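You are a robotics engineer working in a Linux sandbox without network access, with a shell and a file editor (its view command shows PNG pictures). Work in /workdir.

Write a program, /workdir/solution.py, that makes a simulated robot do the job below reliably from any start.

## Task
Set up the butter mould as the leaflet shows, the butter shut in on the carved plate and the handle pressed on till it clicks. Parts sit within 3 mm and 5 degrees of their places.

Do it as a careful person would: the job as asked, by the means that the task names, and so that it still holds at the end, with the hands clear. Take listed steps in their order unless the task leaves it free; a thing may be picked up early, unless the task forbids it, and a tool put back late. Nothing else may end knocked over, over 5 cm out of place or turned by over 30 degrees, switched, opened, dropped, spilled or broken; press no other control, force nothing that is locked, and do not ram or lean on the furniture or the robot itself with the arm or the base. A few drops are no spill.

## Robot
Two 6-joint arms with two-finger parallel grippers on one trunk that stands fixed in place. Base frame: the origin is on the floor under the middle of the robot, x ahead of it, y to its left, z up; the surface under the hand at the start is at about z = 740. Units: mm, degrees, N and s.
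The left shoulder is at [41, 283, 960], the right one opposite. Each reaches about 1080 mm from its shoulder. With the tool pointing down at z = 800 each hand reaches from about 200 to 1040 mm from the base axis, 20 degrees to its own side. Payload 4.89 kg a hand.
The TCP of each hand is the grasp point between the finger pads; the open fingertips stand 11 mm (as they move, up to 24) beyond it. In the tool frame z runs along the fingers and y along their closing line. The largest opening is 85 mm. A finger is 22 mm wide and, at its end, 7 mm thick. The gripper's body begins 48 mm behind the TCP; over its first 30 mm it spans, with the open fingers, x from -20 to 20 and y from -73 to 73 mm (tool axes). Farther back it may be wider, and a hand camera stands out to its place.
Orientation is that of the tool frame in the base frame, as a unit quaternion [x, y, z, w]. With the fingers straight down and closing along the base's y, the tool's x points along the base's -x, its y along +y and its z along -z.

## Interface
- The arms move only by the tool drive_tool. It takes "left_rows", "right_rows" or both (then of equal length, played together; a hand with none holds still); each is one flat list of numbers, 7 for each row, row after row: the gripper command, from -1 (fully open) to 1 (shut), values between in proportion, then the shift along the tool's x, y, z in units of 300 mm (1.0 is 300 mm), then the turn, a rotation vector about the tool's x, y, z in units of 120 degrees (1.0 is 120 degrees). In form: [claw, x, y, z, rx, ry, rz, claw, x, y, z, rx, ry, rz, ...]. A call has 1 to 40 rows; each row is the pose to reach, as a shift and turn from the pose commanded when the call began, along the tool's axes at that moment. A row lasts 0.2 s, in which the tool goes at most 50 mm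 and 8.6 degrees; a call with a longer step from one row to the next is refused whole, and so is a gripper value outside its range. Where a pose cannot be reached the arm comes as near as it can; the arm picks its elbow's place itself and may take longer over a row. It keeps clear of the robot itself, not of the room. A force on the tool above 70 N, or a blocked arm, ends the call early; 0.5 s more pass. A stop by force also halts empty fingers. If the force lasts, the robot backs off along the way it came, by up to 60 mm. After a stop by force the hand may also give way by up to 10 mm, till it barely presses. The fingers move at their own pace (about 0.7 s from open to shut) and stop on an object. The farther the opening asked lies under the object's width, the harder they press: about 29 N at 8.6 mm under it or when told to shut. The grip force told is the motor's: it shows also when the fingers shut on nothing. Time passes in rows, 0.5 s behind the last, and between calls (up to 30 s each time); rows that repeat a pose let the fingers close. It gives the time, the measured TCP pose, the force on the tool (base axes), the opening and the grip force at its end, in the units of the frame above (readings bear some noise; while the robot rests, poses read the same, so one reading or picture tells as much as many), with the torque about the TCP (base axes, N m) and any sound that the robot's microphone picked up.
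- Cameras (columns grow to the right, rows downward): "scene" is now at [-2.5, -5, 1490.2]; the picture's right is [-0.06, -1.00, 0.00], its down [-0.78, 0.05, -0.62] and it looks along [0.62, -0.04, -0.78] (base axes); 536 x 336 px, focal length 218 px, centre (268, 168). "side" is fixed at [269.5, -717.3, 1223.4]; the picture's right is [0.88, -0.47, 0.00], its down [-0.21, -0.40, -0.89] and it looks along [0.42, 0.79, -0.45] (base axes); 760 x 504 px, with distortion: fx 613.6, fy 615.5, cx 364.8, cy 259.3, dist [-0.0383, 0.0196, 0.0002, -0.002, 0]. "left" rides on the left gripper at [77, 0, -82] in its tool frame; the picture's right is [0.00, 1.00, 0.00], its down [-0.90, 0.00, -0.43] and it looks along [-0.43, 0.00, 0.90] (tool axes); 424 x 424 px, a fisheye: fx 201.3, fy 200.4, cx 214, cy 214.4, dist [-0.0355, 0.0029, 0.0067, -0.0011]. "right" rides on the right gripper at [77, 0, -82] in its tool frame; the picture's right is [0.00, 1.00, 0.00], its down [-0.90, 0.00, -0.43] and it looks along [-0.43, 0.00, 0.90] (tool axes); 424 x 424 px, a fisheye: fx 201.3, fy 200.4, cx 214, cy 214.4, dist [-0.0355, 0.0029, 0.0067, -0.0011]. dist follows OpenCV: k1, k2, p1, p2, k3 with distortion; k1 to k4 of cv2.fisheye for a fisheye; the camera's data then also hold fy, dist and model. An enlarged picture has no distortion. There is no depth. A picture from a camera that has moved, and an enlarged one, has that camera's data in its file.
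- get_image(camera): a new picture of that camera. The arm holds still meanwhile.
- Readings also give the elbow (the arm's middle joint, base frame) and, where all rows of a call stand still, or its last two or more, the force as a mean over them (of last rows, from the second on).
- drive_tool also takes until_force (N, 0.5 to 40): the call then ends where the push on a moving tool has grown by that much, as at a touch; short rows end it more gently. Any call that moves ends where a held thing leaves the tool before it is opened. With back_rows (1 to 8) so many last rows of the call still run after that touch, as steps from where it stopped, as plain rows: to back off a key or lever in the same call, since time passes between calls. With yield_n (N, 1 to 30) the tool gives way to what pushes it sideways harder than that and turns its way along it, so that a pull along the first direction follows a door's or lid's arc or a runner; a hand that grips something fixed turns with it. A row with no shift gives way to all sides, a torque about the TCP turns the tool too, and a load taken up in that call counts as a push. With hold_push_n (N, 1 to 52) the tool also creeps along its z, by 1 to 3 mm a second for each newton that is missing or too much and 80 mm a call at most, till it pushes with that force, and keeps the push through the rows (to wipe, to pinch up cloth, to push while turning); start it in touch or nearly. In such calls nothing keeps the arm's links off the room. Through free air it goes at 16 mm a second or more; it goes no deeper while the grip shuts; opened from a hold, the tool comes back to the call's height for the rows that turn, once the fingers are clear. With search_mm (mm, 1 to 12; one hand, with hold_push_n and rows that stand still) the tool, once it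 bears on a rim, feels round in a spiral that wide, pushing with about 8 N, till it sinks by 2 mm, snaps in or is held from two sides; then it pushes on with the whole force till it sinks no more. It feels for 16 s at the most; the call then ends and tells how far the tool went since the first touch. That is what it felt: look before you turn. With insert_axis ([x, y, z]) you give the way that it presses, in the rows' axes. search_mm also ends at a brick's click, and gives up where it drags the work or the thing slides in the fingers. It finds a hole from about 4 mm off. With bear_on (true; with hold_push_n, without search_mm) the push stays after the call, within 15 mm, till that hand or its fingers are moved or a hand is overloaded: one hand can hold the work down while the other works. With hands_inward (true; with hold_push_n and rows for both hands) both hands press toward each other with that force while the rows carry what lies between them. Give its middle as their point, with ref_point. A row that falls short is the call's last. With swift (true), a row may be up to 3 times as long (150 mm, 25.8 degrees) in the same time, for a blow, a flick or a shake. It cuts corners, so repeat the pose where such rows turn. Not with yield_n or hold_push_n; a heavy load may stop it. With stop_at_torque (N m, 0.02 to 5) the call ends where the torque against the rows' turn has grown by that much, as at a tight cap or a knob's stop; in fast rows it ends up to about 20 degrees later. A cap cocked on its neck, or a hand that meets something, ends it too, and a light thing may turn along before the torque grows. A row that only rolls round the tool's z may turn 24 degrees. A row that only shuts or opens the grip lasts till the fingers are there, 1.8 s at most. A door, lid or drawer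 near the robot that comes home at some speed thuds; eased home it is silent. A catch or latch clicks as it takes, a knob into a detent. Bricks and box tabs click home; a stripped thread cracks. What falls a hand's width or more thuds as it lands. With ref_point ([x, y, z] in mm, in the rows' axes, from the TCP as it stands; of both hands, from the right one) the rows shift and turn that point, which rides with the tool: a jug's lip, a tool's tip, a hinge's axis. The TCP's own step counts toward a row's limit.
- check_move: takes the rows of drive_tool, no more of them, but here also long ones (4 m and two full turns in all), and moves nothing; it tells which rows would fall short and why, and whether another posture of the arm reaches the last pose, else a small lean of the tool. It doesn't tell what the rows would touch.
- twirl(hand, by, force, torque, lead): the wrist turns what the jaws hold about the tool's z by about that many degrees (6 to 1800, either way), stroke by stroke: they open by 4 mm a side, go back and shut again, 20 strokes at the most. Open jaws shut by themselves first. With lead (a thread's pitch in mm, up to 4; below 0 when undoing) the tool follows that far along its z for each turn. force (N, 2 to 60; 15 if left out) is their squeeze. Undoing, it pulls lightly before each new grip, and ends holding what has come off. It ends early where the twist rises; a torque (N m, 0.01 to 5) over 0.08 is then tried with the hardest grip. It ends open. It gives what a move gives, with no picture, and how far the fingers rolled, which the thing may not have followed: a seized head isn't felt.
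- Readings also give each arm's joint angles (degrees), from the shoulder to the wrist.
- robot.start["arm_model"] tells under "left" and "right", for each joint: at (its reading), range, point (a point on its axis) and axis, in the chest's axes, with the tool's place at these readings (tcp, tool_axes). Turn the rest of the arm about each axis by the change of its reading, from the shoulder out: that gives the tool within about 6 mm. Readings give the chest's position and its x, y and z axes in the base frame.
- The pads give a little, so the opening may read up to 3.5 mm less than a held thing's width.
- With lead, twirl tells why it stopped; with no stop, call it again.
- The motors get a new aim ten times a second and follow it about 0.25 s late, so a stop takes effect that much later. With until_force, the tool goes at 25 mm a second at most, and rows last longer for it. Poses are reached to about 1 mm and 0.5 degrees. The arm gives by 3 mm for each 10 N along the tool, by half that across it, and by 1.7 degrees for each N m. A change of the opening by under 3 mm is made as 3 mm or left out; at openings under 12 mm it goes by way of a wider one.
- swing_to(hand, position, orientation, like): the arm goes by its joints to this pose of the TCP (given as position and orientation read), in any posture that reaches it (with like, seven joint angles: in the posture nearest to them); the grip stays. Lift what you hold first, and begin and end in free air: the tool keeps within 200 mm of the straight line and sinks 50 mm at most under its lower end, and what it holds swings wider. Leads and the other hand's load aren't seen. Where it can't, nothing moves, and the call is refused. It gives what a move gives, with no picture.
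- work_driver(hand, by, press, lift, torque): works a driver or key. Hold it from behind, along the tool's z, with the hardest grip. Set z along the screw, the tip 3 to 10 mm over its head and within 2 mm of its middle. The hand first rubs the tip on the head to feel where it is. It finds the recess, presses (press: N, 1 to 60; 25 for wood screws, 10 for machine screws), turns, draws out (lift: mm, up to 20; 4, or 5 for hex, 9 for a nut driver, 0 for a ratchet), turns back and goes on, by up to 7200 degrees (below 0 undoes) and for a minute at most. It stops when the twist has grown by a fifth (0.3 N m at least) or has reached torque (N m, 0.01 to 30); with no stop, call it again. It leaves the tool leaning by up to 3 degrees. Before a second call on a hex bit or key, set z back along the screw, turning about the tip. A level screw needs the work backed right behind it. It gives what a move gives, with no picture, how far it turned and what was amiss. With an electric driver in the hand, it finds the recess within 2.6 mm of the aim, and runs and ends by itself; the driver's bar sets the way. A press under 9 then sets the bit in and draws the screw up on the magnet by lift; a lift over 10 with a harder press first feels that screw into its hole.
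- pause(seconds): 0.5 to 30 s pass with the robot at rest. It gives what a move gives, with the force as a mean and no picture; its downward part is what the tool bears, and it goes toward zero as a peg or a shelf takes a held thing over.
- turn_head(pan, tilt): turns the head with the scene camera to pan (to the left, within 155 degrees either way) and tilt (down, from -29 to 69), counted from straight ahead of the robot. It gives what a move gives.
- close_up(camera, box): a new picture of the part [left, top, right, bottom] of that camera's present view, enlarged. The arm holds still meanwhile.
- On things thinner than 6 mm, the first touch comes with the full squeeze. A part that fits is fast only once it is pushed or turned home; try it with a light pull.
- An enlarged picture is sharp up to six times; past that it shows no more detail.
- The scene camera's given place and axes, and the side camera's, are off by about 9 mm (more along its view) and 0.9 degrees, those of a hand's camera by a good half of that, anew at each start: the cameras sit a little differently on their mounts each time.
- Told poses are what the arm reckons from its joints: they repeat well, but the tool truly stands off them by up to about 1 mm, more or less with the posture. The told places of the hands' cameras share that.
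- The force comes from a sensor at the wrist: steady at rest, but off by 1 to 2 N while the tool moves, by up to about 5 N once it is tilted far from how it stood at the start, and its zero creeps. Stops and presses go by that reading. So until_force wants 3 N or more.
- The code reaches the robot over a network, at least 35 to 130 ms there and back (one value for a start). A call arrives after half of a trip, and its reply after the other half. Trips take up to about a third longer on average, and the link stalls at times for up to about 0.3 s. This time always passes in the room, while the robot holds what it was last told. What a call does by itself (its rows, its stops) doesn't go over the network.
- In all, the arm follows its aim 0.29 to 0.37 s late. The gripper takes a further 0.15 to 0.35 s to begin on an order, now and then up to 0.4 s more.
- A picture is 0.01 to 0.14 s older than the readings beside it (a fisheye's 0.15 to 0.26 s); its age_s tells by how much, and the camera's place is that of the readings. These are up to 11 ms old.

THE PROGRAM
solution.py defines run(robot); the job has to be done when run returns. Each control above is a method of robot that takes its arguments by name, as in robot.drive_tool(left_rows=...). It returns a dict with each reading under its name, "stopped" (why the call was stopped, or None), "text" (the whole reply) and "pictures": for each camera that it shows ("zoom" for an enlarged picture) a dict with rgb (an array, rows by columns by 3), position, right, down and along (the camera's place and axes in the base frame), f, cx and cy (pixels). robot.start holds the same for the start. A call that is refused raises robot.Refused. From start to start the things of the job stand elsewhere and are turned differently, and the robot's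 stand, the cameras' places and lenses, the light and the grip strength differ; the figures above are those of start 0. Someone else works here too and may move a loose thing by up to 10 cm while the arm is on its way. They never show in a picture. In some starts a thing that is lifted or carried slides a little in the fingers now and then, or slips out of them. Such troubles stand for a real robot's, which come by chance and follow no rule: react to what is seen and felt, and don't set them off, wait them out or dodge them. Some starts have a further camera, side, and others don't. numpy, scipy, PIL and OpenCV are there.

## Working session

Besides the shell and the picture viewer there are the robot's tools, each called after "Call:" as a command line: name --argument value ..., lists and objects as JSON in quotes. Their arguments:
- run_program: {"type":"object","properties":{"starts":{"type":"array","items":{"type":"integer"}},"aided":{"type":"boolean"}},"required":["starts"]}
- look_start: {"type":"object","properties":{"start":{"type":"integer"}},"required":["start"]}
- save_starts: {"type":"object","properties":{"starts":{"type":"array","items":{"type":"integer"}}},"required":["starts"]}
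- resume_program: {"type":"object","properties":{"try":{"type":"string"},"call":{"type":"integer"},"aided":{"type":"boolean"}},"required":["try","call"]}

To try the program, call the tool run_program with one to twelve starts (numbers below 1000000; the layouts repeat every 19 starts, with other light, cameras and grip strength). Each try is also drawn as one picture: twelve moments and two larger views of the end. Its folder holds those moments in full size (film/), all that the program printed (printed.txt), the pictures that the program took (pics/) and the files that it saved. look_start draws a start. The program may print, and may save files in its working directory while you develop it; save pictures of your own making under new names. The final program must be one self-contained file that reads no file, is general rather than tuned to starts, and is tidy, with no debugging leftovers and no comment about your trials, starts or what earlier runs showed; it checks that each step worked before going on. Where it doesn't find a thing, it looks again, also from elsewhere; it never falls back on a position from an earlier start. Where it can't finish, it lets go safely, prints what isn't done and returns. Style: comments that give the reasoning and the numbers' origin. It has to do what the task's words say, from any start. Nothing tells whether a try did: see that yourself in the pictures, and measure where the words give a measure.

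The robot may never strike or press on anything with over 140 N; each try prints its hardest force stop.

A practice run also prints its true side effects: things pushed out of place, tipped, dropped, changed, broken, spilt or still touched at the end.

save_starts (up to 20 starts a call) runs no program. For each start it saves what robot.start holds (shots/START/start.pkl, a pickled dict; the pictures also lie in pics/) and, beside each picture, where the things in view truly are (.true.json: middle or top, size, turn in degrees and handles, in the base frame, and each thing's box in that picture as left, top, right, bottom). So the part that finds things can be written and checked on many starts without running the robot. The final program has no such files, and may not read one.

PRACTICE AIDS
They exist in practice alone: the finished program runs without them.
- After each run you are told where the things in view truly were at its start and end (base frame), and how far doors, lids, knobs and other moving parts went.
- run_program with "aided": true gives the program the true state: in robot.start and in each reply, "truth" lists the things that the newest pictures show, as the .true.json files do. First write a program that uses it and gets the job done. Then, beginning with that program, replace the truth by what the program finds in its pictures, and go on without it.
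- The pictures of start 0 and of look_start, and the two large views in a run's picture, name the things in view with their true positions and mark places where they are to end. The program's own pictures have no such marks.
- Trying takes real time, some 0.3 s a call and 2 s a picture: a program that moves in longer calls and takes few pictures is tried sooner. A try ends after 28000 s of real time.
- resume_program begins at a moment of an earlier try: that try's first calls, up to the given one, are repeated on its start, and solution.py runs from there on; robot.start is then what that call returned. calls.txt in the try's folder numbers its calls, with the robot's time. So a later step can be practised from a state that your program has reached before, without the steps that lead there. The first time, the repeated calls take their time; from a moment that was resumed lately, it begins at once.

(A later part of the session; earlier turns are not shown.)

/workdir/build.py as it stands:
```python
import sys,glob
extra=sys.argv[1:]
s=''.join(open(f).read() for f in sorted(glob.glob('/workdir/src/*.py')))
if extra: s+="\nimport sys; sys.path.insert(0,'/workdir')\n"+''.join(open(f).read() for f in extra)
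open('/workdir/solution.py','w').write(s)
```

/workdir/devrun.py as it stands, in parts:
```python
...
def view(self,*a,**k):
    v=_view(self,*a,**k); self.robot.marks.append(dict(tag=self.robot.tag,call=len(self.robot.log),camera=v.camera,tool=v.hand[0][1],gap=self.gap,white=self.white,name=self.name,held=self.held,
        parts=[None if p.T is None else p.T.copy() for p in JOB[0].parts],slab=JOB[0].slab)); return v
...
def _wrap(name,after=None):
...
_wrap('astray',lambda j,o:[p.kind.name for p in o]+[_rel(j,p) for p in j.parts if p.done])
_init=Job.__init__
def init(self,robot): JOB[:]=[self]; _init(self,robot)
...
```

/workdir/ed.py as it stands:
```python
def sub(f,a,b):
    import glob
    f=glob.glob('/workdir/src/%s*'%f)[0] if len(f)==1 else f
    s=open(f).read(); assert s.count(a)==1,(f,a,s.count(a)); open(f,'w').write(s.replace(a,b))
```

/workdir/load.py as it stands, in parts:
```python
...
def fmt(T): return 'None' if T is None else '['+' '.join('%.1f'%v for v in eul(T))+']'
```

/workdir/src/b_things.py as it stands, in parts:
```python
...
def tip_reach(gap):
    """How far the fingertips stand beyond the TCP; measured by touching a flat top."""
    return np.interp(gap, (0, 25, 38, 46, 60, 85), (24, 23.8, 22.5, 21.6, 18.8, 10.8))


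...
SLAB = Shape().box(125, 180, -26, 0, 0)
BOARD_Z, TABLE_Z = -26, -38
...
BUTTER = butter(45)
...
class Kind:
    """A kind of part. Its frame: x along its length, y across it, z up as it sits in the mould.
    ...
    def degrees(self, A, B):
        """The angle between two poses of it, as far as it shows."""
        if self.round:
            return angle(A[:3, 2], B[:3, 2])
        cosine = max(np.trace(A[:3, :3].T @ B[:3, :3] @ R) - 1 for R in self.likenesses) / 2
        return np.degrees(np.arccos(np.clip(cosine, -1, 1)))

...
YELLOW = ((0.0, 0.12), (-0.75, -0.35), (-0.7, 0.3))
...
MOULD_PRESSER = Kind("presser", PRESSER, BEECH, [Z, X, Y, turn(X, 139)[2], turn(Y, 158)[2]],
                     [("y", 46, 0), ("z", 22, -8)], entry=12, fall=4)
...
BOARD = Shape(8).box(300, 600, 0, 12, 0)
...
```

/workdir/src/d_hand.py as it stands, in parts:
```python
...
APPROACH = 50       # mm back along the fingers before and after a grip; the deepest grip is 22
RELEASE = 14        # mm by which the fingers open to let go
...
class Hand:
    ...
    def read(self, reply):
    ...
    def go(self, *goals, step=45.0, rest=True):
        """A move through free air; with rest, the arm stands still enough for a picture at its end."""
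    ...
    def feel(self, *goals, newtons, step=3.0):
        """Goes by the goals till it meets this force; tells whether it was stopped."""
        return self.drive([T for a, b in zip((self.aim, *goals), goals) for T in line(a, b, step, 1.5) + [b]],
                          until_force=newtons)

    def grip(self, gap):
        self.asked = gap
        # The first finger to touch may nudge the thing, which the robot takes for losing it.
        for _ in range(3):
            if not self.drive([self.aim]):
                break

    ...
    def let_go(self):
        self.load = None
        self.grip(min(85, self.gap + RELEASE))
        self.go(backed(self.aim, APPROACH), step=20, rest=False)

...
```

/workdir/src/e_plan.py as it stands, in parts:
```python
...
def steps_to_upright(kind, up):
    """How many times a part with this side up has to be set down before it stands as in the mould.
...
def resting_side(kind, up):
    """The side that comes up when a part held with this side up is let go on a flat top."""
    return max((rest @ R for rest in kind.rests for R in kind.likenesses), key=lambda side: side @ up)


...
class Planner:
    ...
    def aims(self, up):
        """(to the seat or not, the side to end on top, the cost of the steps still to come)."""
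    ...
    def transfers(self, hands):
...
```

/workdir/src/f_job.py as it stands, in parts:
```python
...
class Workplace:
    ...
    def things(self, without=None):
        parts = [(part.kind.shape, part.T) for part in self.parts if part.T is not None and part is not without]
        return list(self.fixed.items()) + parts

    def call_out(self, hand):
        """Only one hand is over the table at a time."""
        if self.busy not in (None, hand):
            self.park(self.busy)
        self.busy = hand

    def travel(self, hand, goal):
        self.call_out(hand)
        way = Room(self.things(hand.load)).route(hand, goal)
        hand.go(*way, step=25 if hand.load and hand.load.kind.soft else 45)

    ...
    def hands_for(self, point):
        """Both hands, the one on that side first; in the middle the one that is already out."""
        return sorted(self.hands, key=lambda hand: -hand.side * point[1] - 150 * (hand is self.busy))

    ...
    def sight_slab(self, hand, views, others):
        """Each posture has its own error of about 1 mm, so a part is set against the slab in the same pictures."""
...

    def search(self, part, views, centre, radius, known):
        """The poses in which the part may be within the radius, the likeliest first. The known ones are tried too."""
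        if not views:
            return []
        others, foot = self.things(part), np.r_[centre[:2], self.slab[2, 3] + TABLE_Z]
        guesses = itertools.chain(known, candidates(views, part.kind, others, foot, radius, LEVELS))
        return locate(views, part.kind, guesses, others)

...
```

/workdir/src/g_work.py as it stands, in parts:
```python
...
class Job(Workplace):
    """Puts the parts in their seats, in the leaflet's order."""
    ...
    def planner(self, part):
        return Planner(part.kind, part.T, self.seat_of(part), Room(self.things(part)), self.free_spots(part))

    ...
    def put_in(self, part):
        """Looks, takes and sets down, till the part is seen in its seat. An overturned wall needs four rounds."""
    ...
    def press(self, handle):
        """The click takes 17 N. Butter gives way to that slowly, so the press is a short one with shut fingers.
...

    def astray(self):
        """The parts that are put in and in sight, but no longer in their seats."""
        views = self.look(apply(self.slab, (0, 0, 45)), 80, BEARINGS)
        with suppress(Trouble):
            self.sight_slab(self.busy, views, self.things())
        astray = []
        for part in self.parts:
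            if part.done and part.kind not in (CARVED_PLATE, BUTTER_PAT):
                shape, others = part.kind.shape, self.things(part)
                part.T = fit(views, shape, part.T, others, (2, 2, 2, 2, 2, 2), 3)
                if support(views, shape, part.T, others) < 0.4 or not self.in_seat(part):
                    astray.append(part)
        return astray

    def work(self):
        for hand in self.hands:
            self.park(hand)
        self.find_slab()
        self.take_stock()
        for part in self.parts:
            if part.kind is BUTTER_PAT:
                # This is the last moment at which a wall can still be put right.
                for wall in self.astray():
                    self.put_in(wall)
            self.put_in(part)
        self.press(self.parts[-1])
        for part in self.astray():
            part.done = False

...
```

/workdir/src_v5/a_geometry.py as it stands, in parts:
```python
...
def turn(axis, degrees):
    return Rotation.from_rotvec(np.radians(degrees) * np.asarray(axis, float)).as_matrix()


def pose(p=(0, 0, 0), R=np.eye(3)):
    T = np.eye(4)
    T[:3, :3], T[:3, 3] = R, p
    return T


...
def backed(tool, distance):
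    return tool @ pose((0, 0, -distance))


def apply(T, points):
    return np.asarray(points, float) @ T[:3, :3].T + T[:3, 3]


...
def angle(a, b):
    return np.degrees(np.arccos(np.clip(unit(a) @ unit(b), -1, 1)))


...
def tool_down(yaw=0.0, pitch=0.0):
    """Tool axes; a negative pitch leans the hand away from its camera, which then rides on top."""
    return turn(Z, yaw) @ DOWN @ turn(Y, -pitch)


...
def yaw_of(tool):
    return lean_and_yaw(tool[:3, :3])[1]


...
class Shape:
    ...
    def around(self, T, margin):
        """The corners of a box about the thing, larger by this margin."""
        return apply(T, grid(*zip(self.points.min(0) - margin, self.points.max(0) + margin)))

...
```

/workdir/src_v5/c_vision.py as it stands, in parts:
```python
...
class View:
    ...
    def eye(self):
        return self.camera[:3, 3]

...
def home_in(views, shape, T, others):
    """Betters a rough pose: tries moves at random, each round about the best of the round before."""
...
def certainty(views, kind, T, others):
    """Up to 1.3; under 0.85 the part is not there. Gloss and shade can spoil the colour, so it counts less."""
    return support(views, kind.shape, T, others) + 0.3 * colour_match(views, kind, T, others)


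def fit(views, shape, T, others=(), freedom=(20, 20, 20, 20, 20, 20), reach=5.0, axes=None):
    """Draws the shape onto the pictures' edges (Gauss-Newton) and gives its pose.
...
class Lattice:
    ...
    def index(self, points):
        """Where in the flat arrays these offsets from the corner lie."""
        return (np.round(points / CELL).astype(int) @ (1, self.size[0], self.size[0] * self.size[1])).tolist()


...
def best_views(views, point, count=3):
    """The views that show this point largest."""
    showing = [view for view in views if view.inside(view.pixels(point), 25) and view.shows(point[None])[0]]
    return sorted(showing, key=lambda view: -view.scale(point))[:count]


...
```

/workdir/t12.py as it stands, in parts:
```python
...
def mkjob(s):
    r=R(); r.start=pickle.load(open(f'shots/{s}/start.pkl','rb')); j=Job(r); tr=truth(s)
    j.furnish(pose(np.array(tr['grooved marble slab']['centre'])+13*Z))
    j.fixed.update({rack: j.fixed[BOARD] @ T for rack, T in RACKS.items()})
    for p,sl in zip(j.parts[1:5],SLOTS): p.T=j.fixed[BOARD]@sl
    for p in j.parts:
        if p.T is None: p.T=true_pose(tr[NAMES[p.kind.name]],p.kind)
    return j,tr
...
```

```bash
cd /workdir && cp -r src src_v6 && cat > /tmp/e.py <<'EOF'
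from ed import sub
sub('b','''    grips: (closing axis, width, place of the middle along that axis).''','''    grips: (closing axis, in degrees about x from y; width; place of the middle along that axis).''')
sub('b','''[("y", 46, 0), ("z", 10, 4), ("z", 18, 0)]''','''[(0, 46, 0), (90, 10, 4), (90, 18, 0)]''')
sub('b','''[("y", 10, 0), ("z", 68, 0)]''','''[(0, 10, 0), (90, 68, 0)]''')
sub('b','''[("y", 10, 0), ("z", 56, 0)]''','''[(0, 10, 0), (90, 56, 0)]''')
sub('b','''BUTTER_PAT = Kind("butter", BUTTER, YELLOW, [Z, X, Y], [("y", 45, 0), ("z", 34, 0)], entry=46, fall=29)''',
'''# Where the butter lies tilted, with an edge in the air, it can also be taken across its diagonal.
BUTTER_PAT = Kind("butter", BUTTER, YELLOW, [Z, X, Y], [(0, 45, 0), (90, 34, 0), (37, 54, 0), (-37, 54, 0)],
                  entry=46, fall=29)''')
sub('b','''[("y", 46, 0), ("z", 22, -8)]''','''[(0, 46, 0), (90, 22, -8)]''')
sub('b','''[("y", 38, 0), ("y", 26, 0)]''','''[(0, 38, 0), (0, 26, 0)]''')
sub('e','''    axis = np.eye(3)["xyz".index(axis)]
''','''    axis = turn(X, axis) @ Y
''')
sub('e','''    def aims(self, up):
        """(to the seat or not, the side to end on top, the cost of the steps still to come)."""
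        kind, steps = self.kind, steps_to_upright(self.kind, up)
''','''    def aims(self, up, by_edges, roll):
        """(to the seat or not, the side to end on top, the cost of the steps still to come)."""
        kind, steps = self.kind, steps_to_upright(self.kind, up)
        # With a finger under one edge it can only be set down on the other, and tips flat when let go.
        fetch = [(False, up if by_edges else resting_side(kind, up), 3.5 + 2.5 * steps)]
        if by_edges or roll:
            return fetch
''')
sub('e','''                   for side in sides if steps_to_upright(kind, side) < steps]
                + [(False, resting_side(kind, up), 3.5 + 2.5 * steps)])''','''                   for side in sides if steps_to_upright(kind, side) < steps] + fetch)''')
sub('e','''            variants += [(self.T, roll, kind.grips[0]) for roll in range(-32, 33, 8) if roll]''',
'''            variants += [(self.T, roll, grip) for grip in kind.grips if grip[0] != 90
                         for roll in range(-32, 33, 8) if roll]''')
sub('e','''self.aims(T[2, :3])[-1 if roll else 0:]:''','''self.aims(T[2, :3], grip[0] % 90, roll):''')
EOF
python3 /tmp/e.py && cat > t38.py <<'EOF'
exec(open('t12.py').read().split("if __name__")[0])
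j,tr=mkjob(5); p=j.parts[5]
for q in j.parts[:5]: q.T=j.slab@q.seat; q.done=True
for dx in (0,4,8,-10):
  p.T=pose((948.6+dx,-132.1,764.9),turn(Z,89)@turn(X,28)); j.fixed[BOARD]=pose((dx,0,0))@j.slab@pose((50,0,TABLE_Z))
  print('corner',apply(p.T,[(0,22.5,-17),(0,-22.5,-17)]),'board edge',j.fixed[BOARD][0,3]+150)
  t0=time.time(); pl=j.planner(p)
  for t in itertools.islice(pl.transfers(j.hands_for(p.T[:3,3])),3):
    print(t.hand.name,t.to_seat,t.roll,t.width,t.span,t.opening,'lean %.0f'%angle(t.pick[:3,2],-Z),fmt(t.pick),fmt(t.held),'%.0fs'%(time.time()-t0))
EOF
python3 t38.py
```

```text
corner [[ 920.76 -131.61  760.45]
 [ 960.48 -132.31  739.33]] board edge 935.0
right False 0 54 54 78 lean 9 [946.1 -132.1 780.7 171.0 -0.0 89.0] [0.0 0.0 16.0 -143.0 -0.0 0.0] 3s
right False 0 54 54 78 lean 9 [945.8 -132.1 782.7 171.0 -0.0 89.0] [0.0 0.0 18.0 -143.0 -0.0 0.0] 3s
right False 0 54 54 78 lean 11 [946.1 -133.7 780.6 171.0 -5.9 89.9] [-0.0 -0.0 16.0 -143.0 -6.0 0.0] 3s
corner [[ 924.76 -131.61  760.45]
 [ 964.48 -132.31  739.33]] board edge 939.0
right False 0 54 54 78 lean 9 [950.1 -132.1 780.7 171.0 -0.0 89.0] [0.0 0.0 16.0 -143.0 -0.0 0.0] 1s
right False 0 54 54 78 lean 9 [949.8 -132.1 782.7 171.0 -0.0 89.0] [0.0 0.0 18.0 -143.0 -0.0 0.0] 1s
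right False 0 54 54 78 lean 11 [950.1 -133.7 780.6 171.0 -5.9 89.9] [-0.0 -0.0 16.0 -143.0 -6.0 0.0] 2s
corner [[ 928.76 -131.61  760.45]
 [ 968.48 -132.31  739.33]] board edge 943.0
right False 0 54 54 78 lean 9 [954.1 -132.1 780.7 171.0 -0.0 89.0] [0.0 0.0 16.0 -143.0 -0.0 0.0] 1s
right False 0 54 54 78 lean 9 [953.8 -132.1 782.7 171.0 -0.0 89.0] [0.0 0.0 18.0 -143.0 -0.0 0.0] 1s
right False 0 54 54 78 lean 11 [954.1 -133.7 780.6 171.0 -5.9 89.9] [-0.0 -0.0 16.0 -143.0 -6.0 0.0] 2s
corner [[ 910.76 -131.61  760.45]
 [ 950.48 -132.31  739.33]] board edge 925.0
right False 0 54 54 78 lean 9 [936.1 -132.1 780.7 171.0 -0.0 89.0] [0.0 0.0 16.0 -143.0 -0.0 0.0] 4s
right False 0 54 54 78 lean 9 [935.8 -132.1 782.7 171.0 -0.0 89.0] [0.0 0.0 18.0 -143.0 -0.0 0.0] 4s
right False 0 54 54 78 lean 11 [936.1 -133.7 780.6 171.0 -5.9 89.9] [-0.0 -0.0 16.0 -143.0 -6.0 0.0] 4s
```

```bash
cd /workdir && cat > /tmp/e.py <<'EOF'
from ed import sub
sub('f','''    def search(self, part, views, centre, radius, known):
        """The poses in which the part may be within the radius, the likeliest first. The known ones are tried too."""
        if not views:
            return []
''','''    def refresh(self, part, views):
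        """Follows a part that has been shifted by a few mm, if the pictures happen to show it."""
        kind, others, near = part.kind, self.things(part), best_views(views, part.T[:3, 3])
        T = fit(near, kind.shape, home_in(near, kind.shape, part.T, others), others, reach=3)
        if certainty(near, kind, T, others) > max(0.95, certainty(near, kind, part.T, others) + 0.1):
            part.T = T

    def search(self, part, views, centre, radius, known):
        """The poses in which the part may be within the radius, the likeliest first. The known ones are tried too."""
        if not views:
            return []
        # What falls may push its neighbours aside, and would then seem to lie inside of them.
        for other in self.parts:
            if other is not part and other.T is not None and not other.done:
                self.refresh(other, views)
''')
sub('g','''    def astray(self):''','''    def square_up(self):
        """The butter lands with a bounce, and may then keep the walls leaning by 2 degrees. Closing the fingers on
        the long sides, to 1 mm under the 68 that these span, stands them upright and centres what is between them."""
        hand = self.hands_for(self.slab[:3, 3])[0]
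        self.call_out(hand)
        # The fingertips reach 7 mm down the walls, which leaves the palm 6 mm above the handle.
        place = pose((0, 0, 56 - 7 + tip_reach(67)), tool_down(np.copysign(90, yaw_of(hand.aim))))
        hand.asked = 67 + RELEASE
        self.travel(hand, backed(self.slab @ place, APPROACH))
        self.sight_slab(hand, [hand.view(SLAB.around(self.slab, 6))], self.things())
        if not hand.feel(self.slab @ place, newtons=4):
            hand.grip(67)
        hand.let_go()

    def astray(self):''')
sub('g','''            self.put_in(part)
        self.press(self.parts[-1])
''','''            if part.kind is MOULD_PRESSER:
                self.square_up()
            self.put_in(part)
        self.press(self.parts[-1])
        self.square_up()
''')
EOF
python3 /tmp/e.py && cat >> devrun.py <<'EOF'
_wrap('square_up',lambda j,o:f'{j.busy.name}')
EOF
python3 - <<'EOF'
s=open('/workdir/devrun.py').read()
s=s.replace("_wrap('square_up',lambda j,o:f'{j.busy.name}')\n","")
s=s.replace("_init=Job.__init__","_wrap('square_up',lambda j,o:f'{j.busy.name}')\n_init=Job.__init__")
open('/workdir/devrun.py','w').write(s)
EOF
python3 t35.py | tail -12; cat exp6.py; python3 build.py devrun.py
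```

```text
['[777.0 161.3 783.8 73.3 -6.8 -91.7]', '[958.8 59.3 835.0 -132.2 -26.2 -119.8]']
1 0 [779.8 160.3 789.9 75.0 -9.0 -92.5] False True
1 1 [779.8 160.3 775.2 75.0 -18.0 -91.5] False True
1 2 [779.8 160.3 794.7 -90.0 -9.0 89.2] False True
1 3 [773.5 160.3 797.5 -60.0 -9.0 89.2] False True
1 4 [773.5 160.3 805.9 -90.0 -18.0 92.6] False False
1 5 [767.2 160.3 784.9 60.0 -9.0 -83.6] False True
1 8 [773.5 160.3 777.3 -75.0 -9.0 80.2] False True
1 31 [767.2 160.3 767.9 90.0 -18.0 -82.2] False True
1 188 [779.8 166.7 798.0 75.0 -27.0 -83.3] False True
1 228 [773.5 166.7 791.8 60.0 -27.0 -93.2] False True
['[777.0 161.3 783.8 73.3 -6.8 -91.7]', '[958.8 59.3 835.0 -132.2 -26.2 -119.8]']
LIMIT=99
def job(robot):
    j=Job(robot); rng=np.random.default_rng(int(abs(robot.start['left_position'][0]*10+robot.start['right_position'][1]*10)))
    for h in j.hands: j.park(h)
    j.find_slab(); j.take_stock()
    for i in ([1,4,2,3] if rng.random()<.5 else [3,1,4,2])+[0,6,7]:
        part=j.parts[i]
        try:
            if not j.inspect(part,part.T,BEARINGS,part.kind.rests): part.T=None; continue
            t=j.plan(part); j.pick_up(part,t); hand=t.hand
            goal=next(j.planner(part).goals(hand,t.to_seat,t.up,hand.held,hand.gap,hand.aim,SLACK))
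            way=Room(j.things(part)).route(hand,moved(goal@inv(hand.held),(part.kind.entry+HOVER)*Z))
            poses=[T for a,b in zip([hand.aim]+way,way) for T in line(a,b)+[b]][:16]
            k=int(rng.integers(0,max(1,int(len(poses)*.6)))); poses=poses[:k+4]
            rows=hand.rows(poses[:k]); hand.asked=40 if i in(1,2,3,4) else 75; rows+=hand.rows(poses[k:])
            hand.load=None; hand.aim=poses[-1]; hand.read(robot.drive_tool(**{hand.name+'_rows':rows})); hand.at_rest=False
            last=poses[min(k+1,len(poses)-1)]@hand.held; part.T=None
            hand.go(moved(hand.aim,60*Z))
            centre=np.r_[last[:2,3],j.slab[2,3]+BOARD_Z]
            robot.tag='drop%d'%i; robot.marks.append(dict(tag='dropped',i=i,last=last))
            j.look(centre,150,(-35,35,75,0,-75)); robot.tag=''
            print('dropped',i,k,fmt(last),[(t['centre'],t['yaw'],t['tilt']) for t in robot.log[-1][2].get('truth',[]) if part.kind.name.split()[-1] in t['name'].split()[-1]])
        except (Trouble,StopIteration) as e:
            print('skip',i,e); j.recover()
```

Call:
run_program --starts '[62,51,56,6,59,24]'

```text
start 62: the program ran to its end; ended at 575 s after 314 calls; force stops 0; side effects: none; picture: runs/034_start62/film.png
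truly, at the start (base frame, mm): carved plate middle [658.0, -115.0, 761.0], turned 96.0 degrees; long mould side middle [695.0, 300.0, 786.0], turned -90.0 degrees; short mould end middle [820.0, 300.0, 780.0], turned -90.0 degrees; long mould side middle [755.0, 300.0, 786.0], turned -90.0 degrees; short mould end middle [880.0, 300.0, 780.0], turned -90.0 degrees; cold butter pat middle [948.0, -132.0, 764.0], turned 89.0 degrees; mould presser middle [854.0, -35.0, 771.0], turned -106.0 degrees; presser handle middle [855.0, 131.0, 773.0], turned -27.0 degrees; grooved marble slab middle [735.0, 100.0, 765.0], turned -90.0 degrees; butter board middle [785.0, 100.0, 752.0], turned -90.0 degrees
truly, at the end (base frame, mm): carved plate middle [735.0, 100.0, 779.0], turned 90.0 degrees; long mould side middle [706.0, 99.0, 800.0], turned -90.0 degrees; short mould end middle [735.0, 49.0, 806.0], turned -180.0 degrees; long mould side middle [764.0, 99.0, 800.0], turned -90.0 degrees; short mould end middle [735.0, 151.0, 806.0], turned 180.0 degrees; cold butter pat middle [736.0, 100.0, 805.0], turned -90.0 degrees; mould presser middle [736.0, 99.0, 841.0], turned -90.0 degrees; presser handle middle [736.0, 99.0, 865.0], turned -28.0 degrees
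truly, parts that move: linen top drawer slides from 0 (shut) to 230 (open) mm: 0 at the start, 0 to 0 on the way, 0 at the end; linen second drawer slides from 0 (shut) to 230 (open) mm: -0 at the start, -0 to -0 on the way, -0 at the end
The mould is set up and the handle has clicked.

start 51: the program ran to its end; ended at 707 s after 374 calls; force stops 0; side effects: none; picture: runs/034_start51/film.png
truly, at the start (base frame, mm): carved plate middle [916.0, -208.0, 761.0], turned 125.0 degrees; long mould side middle [745.0, 200.0, 786.0], turned -90.0 degrees; short mould end middle [870.0, 200.0, 780.0], turned -90.0 degrees; long mould side middle [805.0, 200.0, 786.0], turned -90.0 degrees; short mould end middle [930.0, 200.0, 780.0], turned -90.0 degrees; cold butter pat middle [788.0, -168.0, 769.0], turned -152.0 degrees; mould presser middle [921.0, 22.0, 771.0], turned -109.0 degrees; presser handle middle [548.0, -165.0, 758.0], turned -104.0 degrees; grooved marble slab middle [785.0, 0.0, 765.0], turned -90.0 degrees; butter board middle [835.0, 0.0, 752.0], turned -90.0 degrees
truly, at the end (base frame, mm): carved plate middle [785.0, 0.0, 779.0], turned 91.0 degrees; long mould side middle [756.0, 0.0, 800.0], turned -90.0 degrees; short mould end middle [785.0, -51.0, 806.0], turned -180.0 degrees; long mould side middle [814.0, 0.0, 800.0], turned -90.0 degrees; short mould end middle [785.0, 51.0, 806.0], turned -180.0 degrees; cold butter pat middle [784.0, 0.0, 805.0], turned -90.0 degrees; mould presser middle [785.0, 0.0, 841.0], turned -90.0 degrees; presser handle middle [785.0, 0.0, 865.0], turned 14.0 degrees
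truly, parts that move: linen top drawer slides from 0 (shut) to 230 (open) mm: 0 at the start, 0 to 0 on the way, 0 at the end
Looking again, as the handle slipped out of the fingers.
Looking again, as the handle slipped out of the fingers.
The mould is set up and the handle has clicked.

start 56: the program ran to its end; ended at 566 s after 321 calls; force stops 0; side effects: none; picture: runs/034_start56/film.png
truly, at the start (base frame, mm): carved plate middle [702.0, -169.0, 761.0], turned -101.0 degrees; long mould side middle [695.0, 300.0, 786.0], turned -90.0 degrees; short mould end middle [820.0, 300.0, 780.0], turned -90.0 degrees; long mould side middle [755.0, 300.0, 786.0], turned -90.0 degrees; short mould end middle [880.0, 300.0, 780.0], turned -90.0 degrees; cold butter pat middle [584.0, -70.0, 757.0], turned -149.0 degrees; mould presser middle [865.0, -107.0, 771.0], turned -73.0 degrees; presser handle middle [571.0, 97.0, 761.0], turned -31.0 degrees; grooved marble slab middle [735.0, 100.0, 765.0], turned -90.0 degrees; butter board middle [785.0, 100.0, 752.0], turned -90.0 degrees
truly, at the end (base frame, mm): carved plate middle [735.0, 100.0, 779.0], turned -90.0 degrees; long mould side middle [706.0, 100.0, 800.0], turned -90.0 degrees; short mould end middle [735.0, 49.0, 806.0], turned 180.0 degrees; long mould side middle [764.0, 100.0, 800.0], turned -90.0 degrees; short mould end middle [735.0, 152.0, 806.0], turned 180.0 degrees; cold butter pat middle [735.0, 102.0, 805.0], turned -90.0 degrees; mould presser middle [735.0, 99.0, 841.0], turned -90.0 degrees; presser handle middle [735.0, 99.0, 865.0], turned 18.0 degrees
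truly, parts that move: linen top drawer slides from 0 (shut) to 230 (open) mm: 0 at the start, 0 to 0 on the way, 0 at the end
The mould is set up and the handle has clicked.

start 6: the program ran to its end; ended at 653 s after 343 calls; force stops 0; side effects: none; picture: runs/034_start6/film.png
truly, at the start (base frame, mm): carved plate middle [607.0, -226.0, 761.0], turned -52.0 degrees; long mould side middle [645.0, 250.0, 786.0], turned -90.0 degrees; short mould end middle [770.0, 250.0, 780.0], turned -90.0 degrees; long mould side middle [705.0, 250.0, 786.0], turned -90.0 degrees; short mould end middle [830.0, 250.0, 780.0], turned -90.0 degrees; cold butter pat middle [715.0, -135.0, 769.0], turned -90.0 degrees; mould presser middle [833.0, -40.0, 771.0], turned -98.0 degrees; presser handle middle [829.0, 50.0, 773.0], turned 12.0 degrees; grooved marble slab middle [685.0, 50.0, 765.0], turned -90.0 degrees; butter board middle [735.0, 50.0, 752.0], turned -90.0 degrees
truly, at the end (base frame, mm): carved plate middle [686.0, 50.0, 779.0], turned -90.0 degrees; long mould side middle [656.0, 50.0, 800.0], turned -90.0 degrees; short mould end middle [685.0, -1.0, 806.0], turned 180.0 degrees; long mould side middle [714.0, 49.0, 800.0], turned -90.0 degrees; short mould end middle [685.0, 100.0, 806.0], turned 180.0 degrees; cold butter pat middle [686.0, 49.0, 805.0], turned -90.0 degrees; mould presser middle [685.0, 50.0, 841.0], turned -90.0 degrees; presser handle middle [685.0, 50.0, 865.0], turned 16.0 degrees
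truly, parts that move: linen top drawer slides from 0 (shut) to 230 (open) mm: 0 at the start, 0 to 0 on the way, 0 at the end
Looking again, as the long side slipped out of the fingers.
Looking again, as the short end slipped out of the fingers.
Looking again, as there is no way to take the butter.
The mould is set up and the handle has clicked.

start 59: the program ran to its end; ended at 558 s after 252 calls; force stops 0; side effects: none; picture: runs/034_start59/film.png
truly, at the start (base frame, mm): carved plate middle [696.0, -134.0, 761.0], turned 168.0 degrees; long mould side middle [745.0, 250.0, 786.0], turned -90.0 degrees; short mould end middle [870.0, 250.0, 780.0], turned -90.0 degrees; long mould side middle [805.0, 250.0, 786.0], turned -90.0 degrees; short mould end middle [930.0, 250.0, 780.0], turned -90.0 degrees; cold butter pat middle [834.0, -92.0, 769.0], turned 14.0 degrees; mould presser middle [951.0, -215.0, 771.0], turned 180.0 degrees; presser handle middle [895.0, 13.0, 773.0], turned -144.0 degrees; grooved marble slab middle [785.0, 50.0, 765.0], turned -90.0 degrees; butter board middle [835.0, 50.0, 752.0], turned -90.0 degrees
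truly, at the end (base frame, mm): carved plate middle [785.0, 50.0, 779.0], turned 90.0 degrees; long mould side middle [756.0, 50.0, 800.0], turned -90.0 degrees; short mould end middle [786.0, -1.0, 806.0], turned 180.0 degrees; long mould side middle [815.0, 50.0, 800.0], turned -90.0 degrees; short mould end middle [786.0, 101.0, 806.0], turned -180.0 degrees; cold butter pat middle [787.0, 50.0, 805.0], turned 90.0 degrees; mould presser middle [951.0, -215.0, 771.0], turned 180.0 degrees; presser handle middle [895.0, 13.0, 773.0], turned -144.0 degrees; grooved marble slab middle [785.0, 50.0, 765.0], turned -90.0 degrees; butter board middle [835.0, 50.0, 752.0], turned -90.0 degrees; butter mould leaflet middle [1177.0, 116.0, 873.0], turned -86.0 degrees
Looking again, as there is no way to take the butter.
Looking again, as there is no way to take the butter.
Looking again, as there is no way to take the butter.
Looking again, as there is no way to take the butter.
Looking again, as there is no way to take the butter.
ENOUGH

start 24: the program ran to its end; ended at 663 s after 343 calls; force stops 0; side effects: none; picture: runs/034_start24/film.png
truly, at the start (base frame, mm): carved plate middle [658.0, -115.0, 761.0], turned 96.0 degrees; long mould side middle [695.0, 300.0, 786.0], turned -90.0 degrees; short mould end middle [820.0, 300.0, 780.0], turned -90.0 degrees; long mould side middle [755.0, 300.0, 786.0], turned -90.0 degrees; short mould end middle [880.0, 300.0, 780.0], turned -90.0 degrees; cold butter pat middle [948.0, -132.0, 764.0], turned 89.0 degrees; mould presser middle [854.0, -35.0, 771.0], turned -106.0 degrees; presser handle middle [855.0, 131.0, 773.0], turned -27.0 degrees; grooved marble slab middle [735.0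, 100.0, 765.0], turned -90.0 degrees; butter board middle [785.0, 100.0, 752.0], turned -90.0 degrees
truly, at the end (base frame, mm): carved plate middle [736.0, 100.0, 779.0], turned 90.0 degrees; long mould side middle [706.0, 100.0, 800.0], turned -90.0 degrees; short mould end middle [735.0, 49.0, 806.0], turned -180.0 degrees; long mould side middle [764.0, 100.0, 800.0], turned -90.0 degrees; short mould end middle [735.0, 152.0, 806.0], turned -180.0 degrees; cold butter pat middle [736.0, 102.0, 805.0], turned 90.0 degrees; mould presser middle [736.0, 100.0, 841.0], turned -90.0 degrees; presser handle middle [736.0, 100.0, 865.0], turned -30.0 degrees
truly, parts that move: linen top drawer slides from 0 (shut) to 230 (open) mm: 0 at the start, 0 to 0 on the way, 0 at the end; linen second drawer slides from 0 (shut) to 230 (open) mm: -0 at the start, -0 to -0 on the way, -0 at the end
Looking again, as the butter slipped out of the fingers.
The mould is set up and the handle has clicked.
```

```bash
cd /workdir; grep -n "butter" runs/034_start59/log.txt | cut -c1-260 | tail -22; echo; grep -n "butter\|square" runs/034_start6/log.txt | cut -c1-260 | tail; for s in 62 51 56 6 24; do grep astray runs/034_start$s/log.txt | tail -1 | cut -c1-420; done
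```

```text
3: 35    70 take_stock board [50.4 -0.2 -38.1 0.0 -0.0 0.1] leaflet [296.8 61.3 -38.0 -0.0 -0.0 2.9] carved plate[696.1 -133.8 760.9 0.8 0.7 167.6] butter[833.8 -92.3 769.1 -0.4 -0.1 14.0] presser[950.5 -215.7 769.7 -0.1 -0.4 -0.3] handle[895.3 12.5 773.2 0.0 
71:183   342 inspect butter True [834.0 -92.2 769.7 -0.1 -0.0 14.0] {'sup': 1.0, 'col': 0.99, 'rgb': '0.06 0.08 -0.51 -0.39 -0.04 0.08'} cpu 1
82:210   386 search butter[785.8 50.8 806.9 5.5 0.5 89.7] cpu 9
84:210   386 inspect butter True seat[0.9 -0.8 1.2 5.5 0.5 -0.1] {'sup': 0.99} cpu 10
85:210   386 plan TROUBLE there is no way to take the butter {'sup': 0.99}
88:218   430 inspect butter True seat[0.9 -0.7 1.3 6.6 0.4 -0.0] {'sup': 0.99} cpu 1
89:218   430 plan TROUBLE there is no way to take the butter {'sup': 0.99}
92:227   463 inspect butter True seat[0.8 -0.8 1.2 6.3 0.2 -0.0] {'sup': 0.98} cpu 1
93:227   463 plan TROUBLE there is no way to take the butter {'sup': 0.98}
96:235   494 inspect butter True seat[0.8 -0.7 1.6 6.0 0.2 -0.0] {'sup': 0.97} cpu 0
97:235   494 plan TROUBLE there is no way to take the butter {'sup': 0.97}
100:244   526 inspect butter True seat[0.9 -0.8 1.4 5.7 0.1 -0.0] {'sup': 1.0} cpu 0
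101:244   526 plan TROUBLE there is no way to take the butter {'sup': 1.0}
104:252   558 inspect butter True seat[0.9 -0.7 1.5 6.4 0.1 -0.0] {'sup': 0.99} cpu 0
105:252   558 plan TROUBLE there is no way to take the butter {'sup': 0.99}

3: 35    66 take_stock board [50.6 -0.5 -38.1 -0.0 -0.0 0.1] leaflet [276.5 71.9 -38.0 -0.0 0.0 -8.3] carved plate[606.6 -226.5 760.7 -0.2 0.1 127.5] butter[714.8 -135.3 768.8 0.1 -0.1 89.8] presser[833.7 -40.7 769.5 -0.5 -0.7 82.2] handle[829.9 49.9 771.9 0.5
87:231   430 inspect butter True [714.9 -135.2 768.9 -0.2 0.1 89.8] {'sup': 1.0, 'col': 0.98, 'rgb': '0.07 0.09 -0.49 -0.36 -0.02 0.08'} cpu 1
98:258   472 search butter[689.9 49.8 804.4 178.1 0.8 90.3] cpu 7
100:258   472 inspect butter True seat[-0.1 -4.6 -0.5 178.1 0.8 0.5] {'sup': 0.94} cpu 8
101:258   472 plan TROUBLE there is no way to take the butter {'sup': 0.94}
103:266   510 search butter[687.0 49.4 804.8 -179.5 -0.5 90.2] cpu 8
105:266   510 inspect butter True seat[-0.3 -1.6 -0.3 -179.5 -0.5 0.4] {'sup': 0.9} cpu 8
107:272   529 square_up right cpu 0
137:338   640 square_up left cpu 0
313   571 astray ['seat[0.6 -0.8 -0.9 -1.9 0.4 -0.4]', 'seat[-0.3 0.0 -0.5 0.3 -0.0 0.0]', 'seat[-0.3 -0.1 -1.1 -0.1 0.4 -0.1]', 'seat[0.2 0.2 -0.9 -0.0 -0.4 -0.0]', 'seat[0.4 -0.2 -1.1 -0.3 -0.0 0.3]', 'seat[0.3 -4.5 -1.2 2.0 0.4 -179.4]', 'seat[-0.3 -0.6 -1.2 0.0 -0.0 -0.0]', 'seat[0.6 -0.2 -0.5 0.0 0.2 178.7]'] cpu 1
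373   703 astray ['seat[-0.1 -0.5 -0.4 -1.0 -0.4 0.2]', 'seat[-0.1 0.2 -0.2 -0.2 -0.1 -0.1]', 'seat[-0.2 0.2 -0.4 -0.1 -0.2 0.2]', 'seat[-0.3 0.2 -0.2 0.2 0.1 0.1]', 'seat[-0.3 -0.4 -0.1 -0.0 0.0 0.4]', 'seat[0.1 1.8 -0.4 0.7 0.8 0.1]', 'seat[-0.5 -0.2 -0.6 1.3 -0.1 -0.1]', 'seat[-0.2 -0.6 0.2 -0.1 0.2 145.3]'] cpu 1
320   562 astray ['seat[-0.2 -0.4 -0.1 -0.9 -0.6 0.3]', 'seat[0.2 0.0 0.2 -0.6 -0.4 0.1]', 'seat[0.5 0.3 -0.3 -0.5 -0.0 -0.1]', 'seat[-0.4 0.3 0.2 0.0 -0.2 -0.0]', 'seat[-0.1 0.5 0.5 -0.2 0.1 -0.1]', 'seat[2.3 -2.0 -0.4 -1.2 -0.3 0.3]', 'seat[-0.8 0.9 -0.4 1.2 0.5 -179.7]', 'seat[-0.8 -0.6 0.4 -0.3 0.7 152.7]'] cpu 1
342   649 astray ['seat[-0.1 -0.6 -0.4 -1.2 -0.2 -0.2]', 'seat[-0.3 -0.2 -0.3 -0.2 -0.0 0.1]', 'seat[-0.1 -0.2 -0.7 0.2 0.0 -179.9]', 'seat[0.4 0.1 -0.5 0.0 0.1 -0.1]', 'seat[0.1 -0.4 -0.3 0.0 -0.1 -0.0]', 'seat[-0.3 -1.6 -0.3 -179.5 -0.5 0.4]', 'seat[-0.0 -0.3 -0.9 0.0 0.1 -0.0]', 'seat[0.3 -0.1 -0.1 0.1 0.4 146.8]'] cpu 1
342   659 astray ['seat[0.1 -0.4 -0.5 -0.0 -0.4 0.4]', 'seat[0.5 -0.2 -0.3 0.1 -0.3 0.2]', 'seat[0.6 -0.1 -0.6 0.2 -0.0 0.1]', 'seat[0.5 0.2 -0.6 -0.1 0.0 -0.0]', 'seat[0.4 1.1 -0.5 -0.1 0.1 0.1]', 'seat[2.1 -2.0 -0.3 0.0 0.2 -179.7]', 'seat[0.1 -0.8 -0.9 -1.3 -0.2 0.1]', 'seat[1.2 0.2 -0.2 0.1 0.1 126.1]'] cpu 1
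```

```bash
cd /workdir && cat t37.py; cat draw.py; cat runs/034_start24/log.txt | sed -n '/astray/,$p' | cut -c1-220 | head -40
```

```text
exec(open('load.py').read())
TR={'031_start45':(2,0),'031_start48':(1,2),'031_start49':(1,-2),'031_start50':(0,-1),'031_start53':(2,0),'031_start55':(0,0),'032_start68':(-2,1),'032_start54':(0,0),'032_start59':(2,-2),'032_start56':(2,2)}
ims=[]
for n,tr in TR.items():
    r=rec(n)
    c=[int(l.split()[0]) for l in open(f'runs/{n}/log.txt') if 'inspect butter True seat' in l][0]
    ms=[m for m in r['marks'] if 'call' in m and m['call']<=c][-3:]; vs=[mview(r,m) for m in ms]
    nxt=[m for m in r['marks'] if m.get('call',0)>c][0]
    j=job_at(r,nxt['call']); p=j.parts[5]; o=j.things(p); seat=j.slab@p.seat
    out=[(p.T-seat)[:2,3]]
    for views in (vs,[v.only(YELLOW) for v in vs]):
        for sh in (BUTTER,):
            T=slide(views,sh,seat,o,(X,Y),3,1)[1]
            T=fit(views,sh,T,o,(3,3,0.1,0.1,0.1,2),2); out.append(np.r_[(T-seat)[:2,3],support(views,sh,T,o)])
    print(n,tr,*[x.round(1) for x in out])
    if len(ims)<12: ims+=[overlay(v,[(BUTTER,T,o)]) for v in vs]
sheet([cv2.resize(i[60:-60,60:-60],(600,600)) for i in ims[:6]],cols=3,size=600)
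import numpy as np, cv2
from PIL import Image
def overlay(view,items,text=''):
    im=np.ascontiguousarray(view.rgb).copy()
    for shape,T,others in items:
        P,n,o=view.edges(shape,T,others)
        for (u,v),oo in zip(view.pixels(P),o):
            cv2.circle(im,(int(round(u*16)),int(round(v*16))),14,(0,255,0) if oo else (0,160,255),-1,cv2.LINE_AA,4)
    cv2.putText(im,text,(3,14),0,.45,(255,255,255),3); cv2.putText(im,text,(3,14),0,.45,(0,0,0),1)
    return im
def sheet(ims,path='/workdir/v/a.png',cols=4,size=424):
    ims=[cv2.resize(i,None,fx=size/max(i.shape[:2]),fy=size/max(i.shape[:2]),interpolation=cv2.INTER_AREA) for i in ims]
    h=max(i.shape[0] for i in ims)
    W=Image.new('RGB',(size*min(cols,len(ims)),h*((len(ims)+cols-1)//cols)))
    for i,m in enumerate(ims): W.paste(Image.fromarray(m),((i%cols)*size,(i//cols)*h))
    W.save(path)
176   322 astray ['seat[0.1 -0.4 -0.5 -0.0 -0.4 0.4]', 'seat[0.2 0.1 -0.5 -0.1 -0.2 0.3]', 'seat[-0.1 0.3 -0.4 0.3 0.1 0.1]', 'seat[0.2 0.0 -0.7 -0.1 0.1 0.0]', 'seat[0.2 0.4 -0.9 0.1 -0.0 0.3]'] cpu 1
185   350 inspect butter True [948.2 -132.0 764.8 -27.7 0.2 -90.7] {'sup': 0.97, 'col': 0.86, 'rgb': '0.03 0.09 -0.50 -0.28 0.00 0.20'} cpu 1
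186   350 plan right seat=False up=[-0.   -0.46  0.89] roll=0 w=54 open=78 lean=9 yaw=-91 held=[-0.0 0.0 16.0 143.0 -0.0 180.0] cpu 5
193   372 pick_up TROUBLE the butter slipped out of the fingers {'sup': 1.0, 'col': 0.98, 'rgb': '0.07 0.10 -0.54 -0.40 -0.34 0.04'}
195   375 recover  cpu 0
203   395 search butter[948.6 -133.5 763.8 -151.8 -0.0 88.8] cpu 4
211   422 inspect butter True [948.0 -133.1 765.4 -150.6 -0.4 88.8] {'sup': 0.93, 'col': 0.84, 'rgb': '0.03 0.09 -0.51 -0.27 -0.09 0.23'} cpu 1
212   422 plan right seat=False up=[ 0.01 -0.49 -0.87] roll=0 w=54 open=78 lean=8 yaw=-91 held=[0.0 0.0 14.0 37.0 0.0 0.0] cpu 3
220   441 sight_load held [-1.1 0.0 15.4 38.1 -2.1 0.1] [948.3 -134.1 792.7 -150.1 1.6 88.3] {'col': 0.76, 'sup': 1.0, 'rgb': '0.07 0.17 -0.63 -0.45 -1.18 -0.03'} F -0.8 sq 1.8 cpu 1
220   441 pick_up gap 52.1 1.8 N cpu 1
222   448 sight_load held [-1.0 -0.2 15.1 38.3 0.3 -0.4] [534.6 -130.9 789.6 -150.5 -2.7 -177.3] {'col': 0.99, 'sup': 0.91, 'rgb': '0.06 0.10 -0.54 -0.40 -0.36 -0.01'} F -1.6 sq 1.2 cpu 0
225   454 set_down  cpu 1
231   465 search butter[533.7 -139.1 756.9 -0.8 -0.6 -0.5] cpu 3
237   482 inspect butter True [533.6 -138.8 757.5 -0.1 0.1 -0.4] {'sup': 1.0, 'col': 0.92, 'rgb': '0.07 0.09 -0.53 -0.40 -0.02 0.16'} cpu 0
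238   482 plan right seat=True up=[0. 0. 1.] roll=0 w=45 open=69 lean=0 yaw=-0 held=[-0.0 0.0 23.7 180.0 0.0 180.0] cpu 1
   [243] stopped in row 1 (right hand): the held thing left the tool
246   496 sight_load held [-0.4 0.0 24.6 -180.0 0.7 -179.9] [533.3 -138.6 786.1 -0.1 -0.6 -0.8] {'col': 0.97, 'sup': 1.0, 'rgb': '0.04 0.07 -0.46 -0.34 -0.09 0.06'} F -1.5 sq 2.8 cpu 0
246   496 pick_up gap 43.7 2.8 N cpu 1
248   502 sight_load held [-0.2 0.0 24.5 -180.0 0.9 -179.9] seat[0.5 -0.2 67.8 0.2 -0.2 -179.9] {'col': 0.77, 'sup': 1.0, 'rgb': '0.09 0.18 -0.56 -0.46 -0.81 -0.05'} F -1.5 sq 2.7 cpu 0
249   502 sight_slab [-0.1 -0.0 -0.3 -0.0 -0.0 0.0] {'sup': 1.0} cpu 0
251   504 sight_load held [-0.3 0.0 24.7 -179.9 1.1 180.0] seat[-0.0 -0.5 52.2 0.2 0.1 -179.8] {'col': 0.72, 'sup': 1.0, 'rgb': '0.09 0.19 -0.58 -0.46 -0.90 -0.14'} F -1.0 sq 2.6 cpu 0
252   504 sight_slab [0.1 -0.1 -0.3 -0.0 -0.0 0.0] {'sup': 1.0} cpu 0
255   509 sight_load held [-0.3 0.0 24.3 -179.9 0.4 -180.0] seat[-0.1 0.1 28.1 0.3 0.8 -179.9] {'col': 0.84, 'sup': 1.0, 'rgb': '0.08 0.16 -0.54 -0.44 -0.75 0.05'} F -1.0 sq 2.1 cpu 0
256   509 sight_slab [0.1 -0.1 -0.2 -0.0 -0.0 -0.0] {'sup': 1.0} cpu 0
258   512 insert  cpu 1
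265   528 sight_slab [0.2 0.0 0.0 0.0 0.0 -0.0] {'sup': 1.0} cpu 0
265   528 inspect butter True seat[2.1 -2.0 -0.3 0.0 0.2 -179.7] {'sup': 1.0} cpu 1
267   530 sight_slab [-0.4 0.0 -0.0 -0.0 0.0 -0.0] {'sup': 1.0} cpu 0
271   539 square_up left cpu 0
275   547 inspect presser True [853.6 -34.8 771.8 -0.1 0.4 74.1] {'sup': 0.96, 'col': 0.89, 'rgb': '0.13 0.18 -0.37 -0.29 -0.18 -0.00'} cpu 0
277   554 plan right seat=True up=[0. 0. 1.] roll=0 w=46 open=70 lean=0 yaw=74 held=[0.0 0.0 13.6 180.0 0.0 180.0] cpu 2
283   566 sight_load held [0.3 0.1 14.9 -179.8 0.4 -179.8] [852.9 -35.3 800.0 -0.0 0.2 74.3] {'col': 0.98, 'sup': 0.99, 'rgb': '0.15 0.23 -0.37 -0.30 -0.96 -0.26'} F -1.2 sq 22.6 cpu 0
283   566 pick_up gap 46.5 22.6 N cpu 1
285   569 sight_load held [0.4 0.0 14.5 -179.8 -0.0 -179.8] seat[-0.1 -0.6 34.3 -0.1 0.3 0.1] {'col': 0.99, 'sup': 0.92, 'rgb': '0.16 0.28 -0.42 -0.32 -1.23 -0.30'} F -1.2 sq 22.8 cpu 0
286   569 sight_slab [-0.0 0.4 0.0 -0.0 0.0 0.0] {'sup': 1.0} cpu 0
288   572 sight_load held [0.3 0.1 14.8 -179.8 0.2 -179.8] seat[0.3 -0.1 18.3 -0.1 0.2 -0.0] {'col': 0.97, 'sup': 0.97, 'rgb': '0.16 0.28 -0.42 -0.32 -1.32 -0.37'} F -1.1 sq 23.0 cpu 0
289   572 sight_slab [-0.0 0.5 -0.1 -0.0 -0.0 0.0] {'sup': 1.0} cpu 0
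292   576 sight_load held [0.5 0.1 14.5 -179.8 0.1 -179.8] seat[-0.4 -0.1 2.1 -0.0 0.2 -0.0] {'col': 0.99, 'sup': 1.0, 'rgb': '0.16 0.27 -0.41 -0.32 -1.19 -0.28'} F -0.6 sq 22.8 cpu 0
293   576 sight_slab [0.0 0.2 -0.2 -0.0 0.0 0.0] {'sup': 1.0} cpu 0
295   580 insert  cpu 2
```

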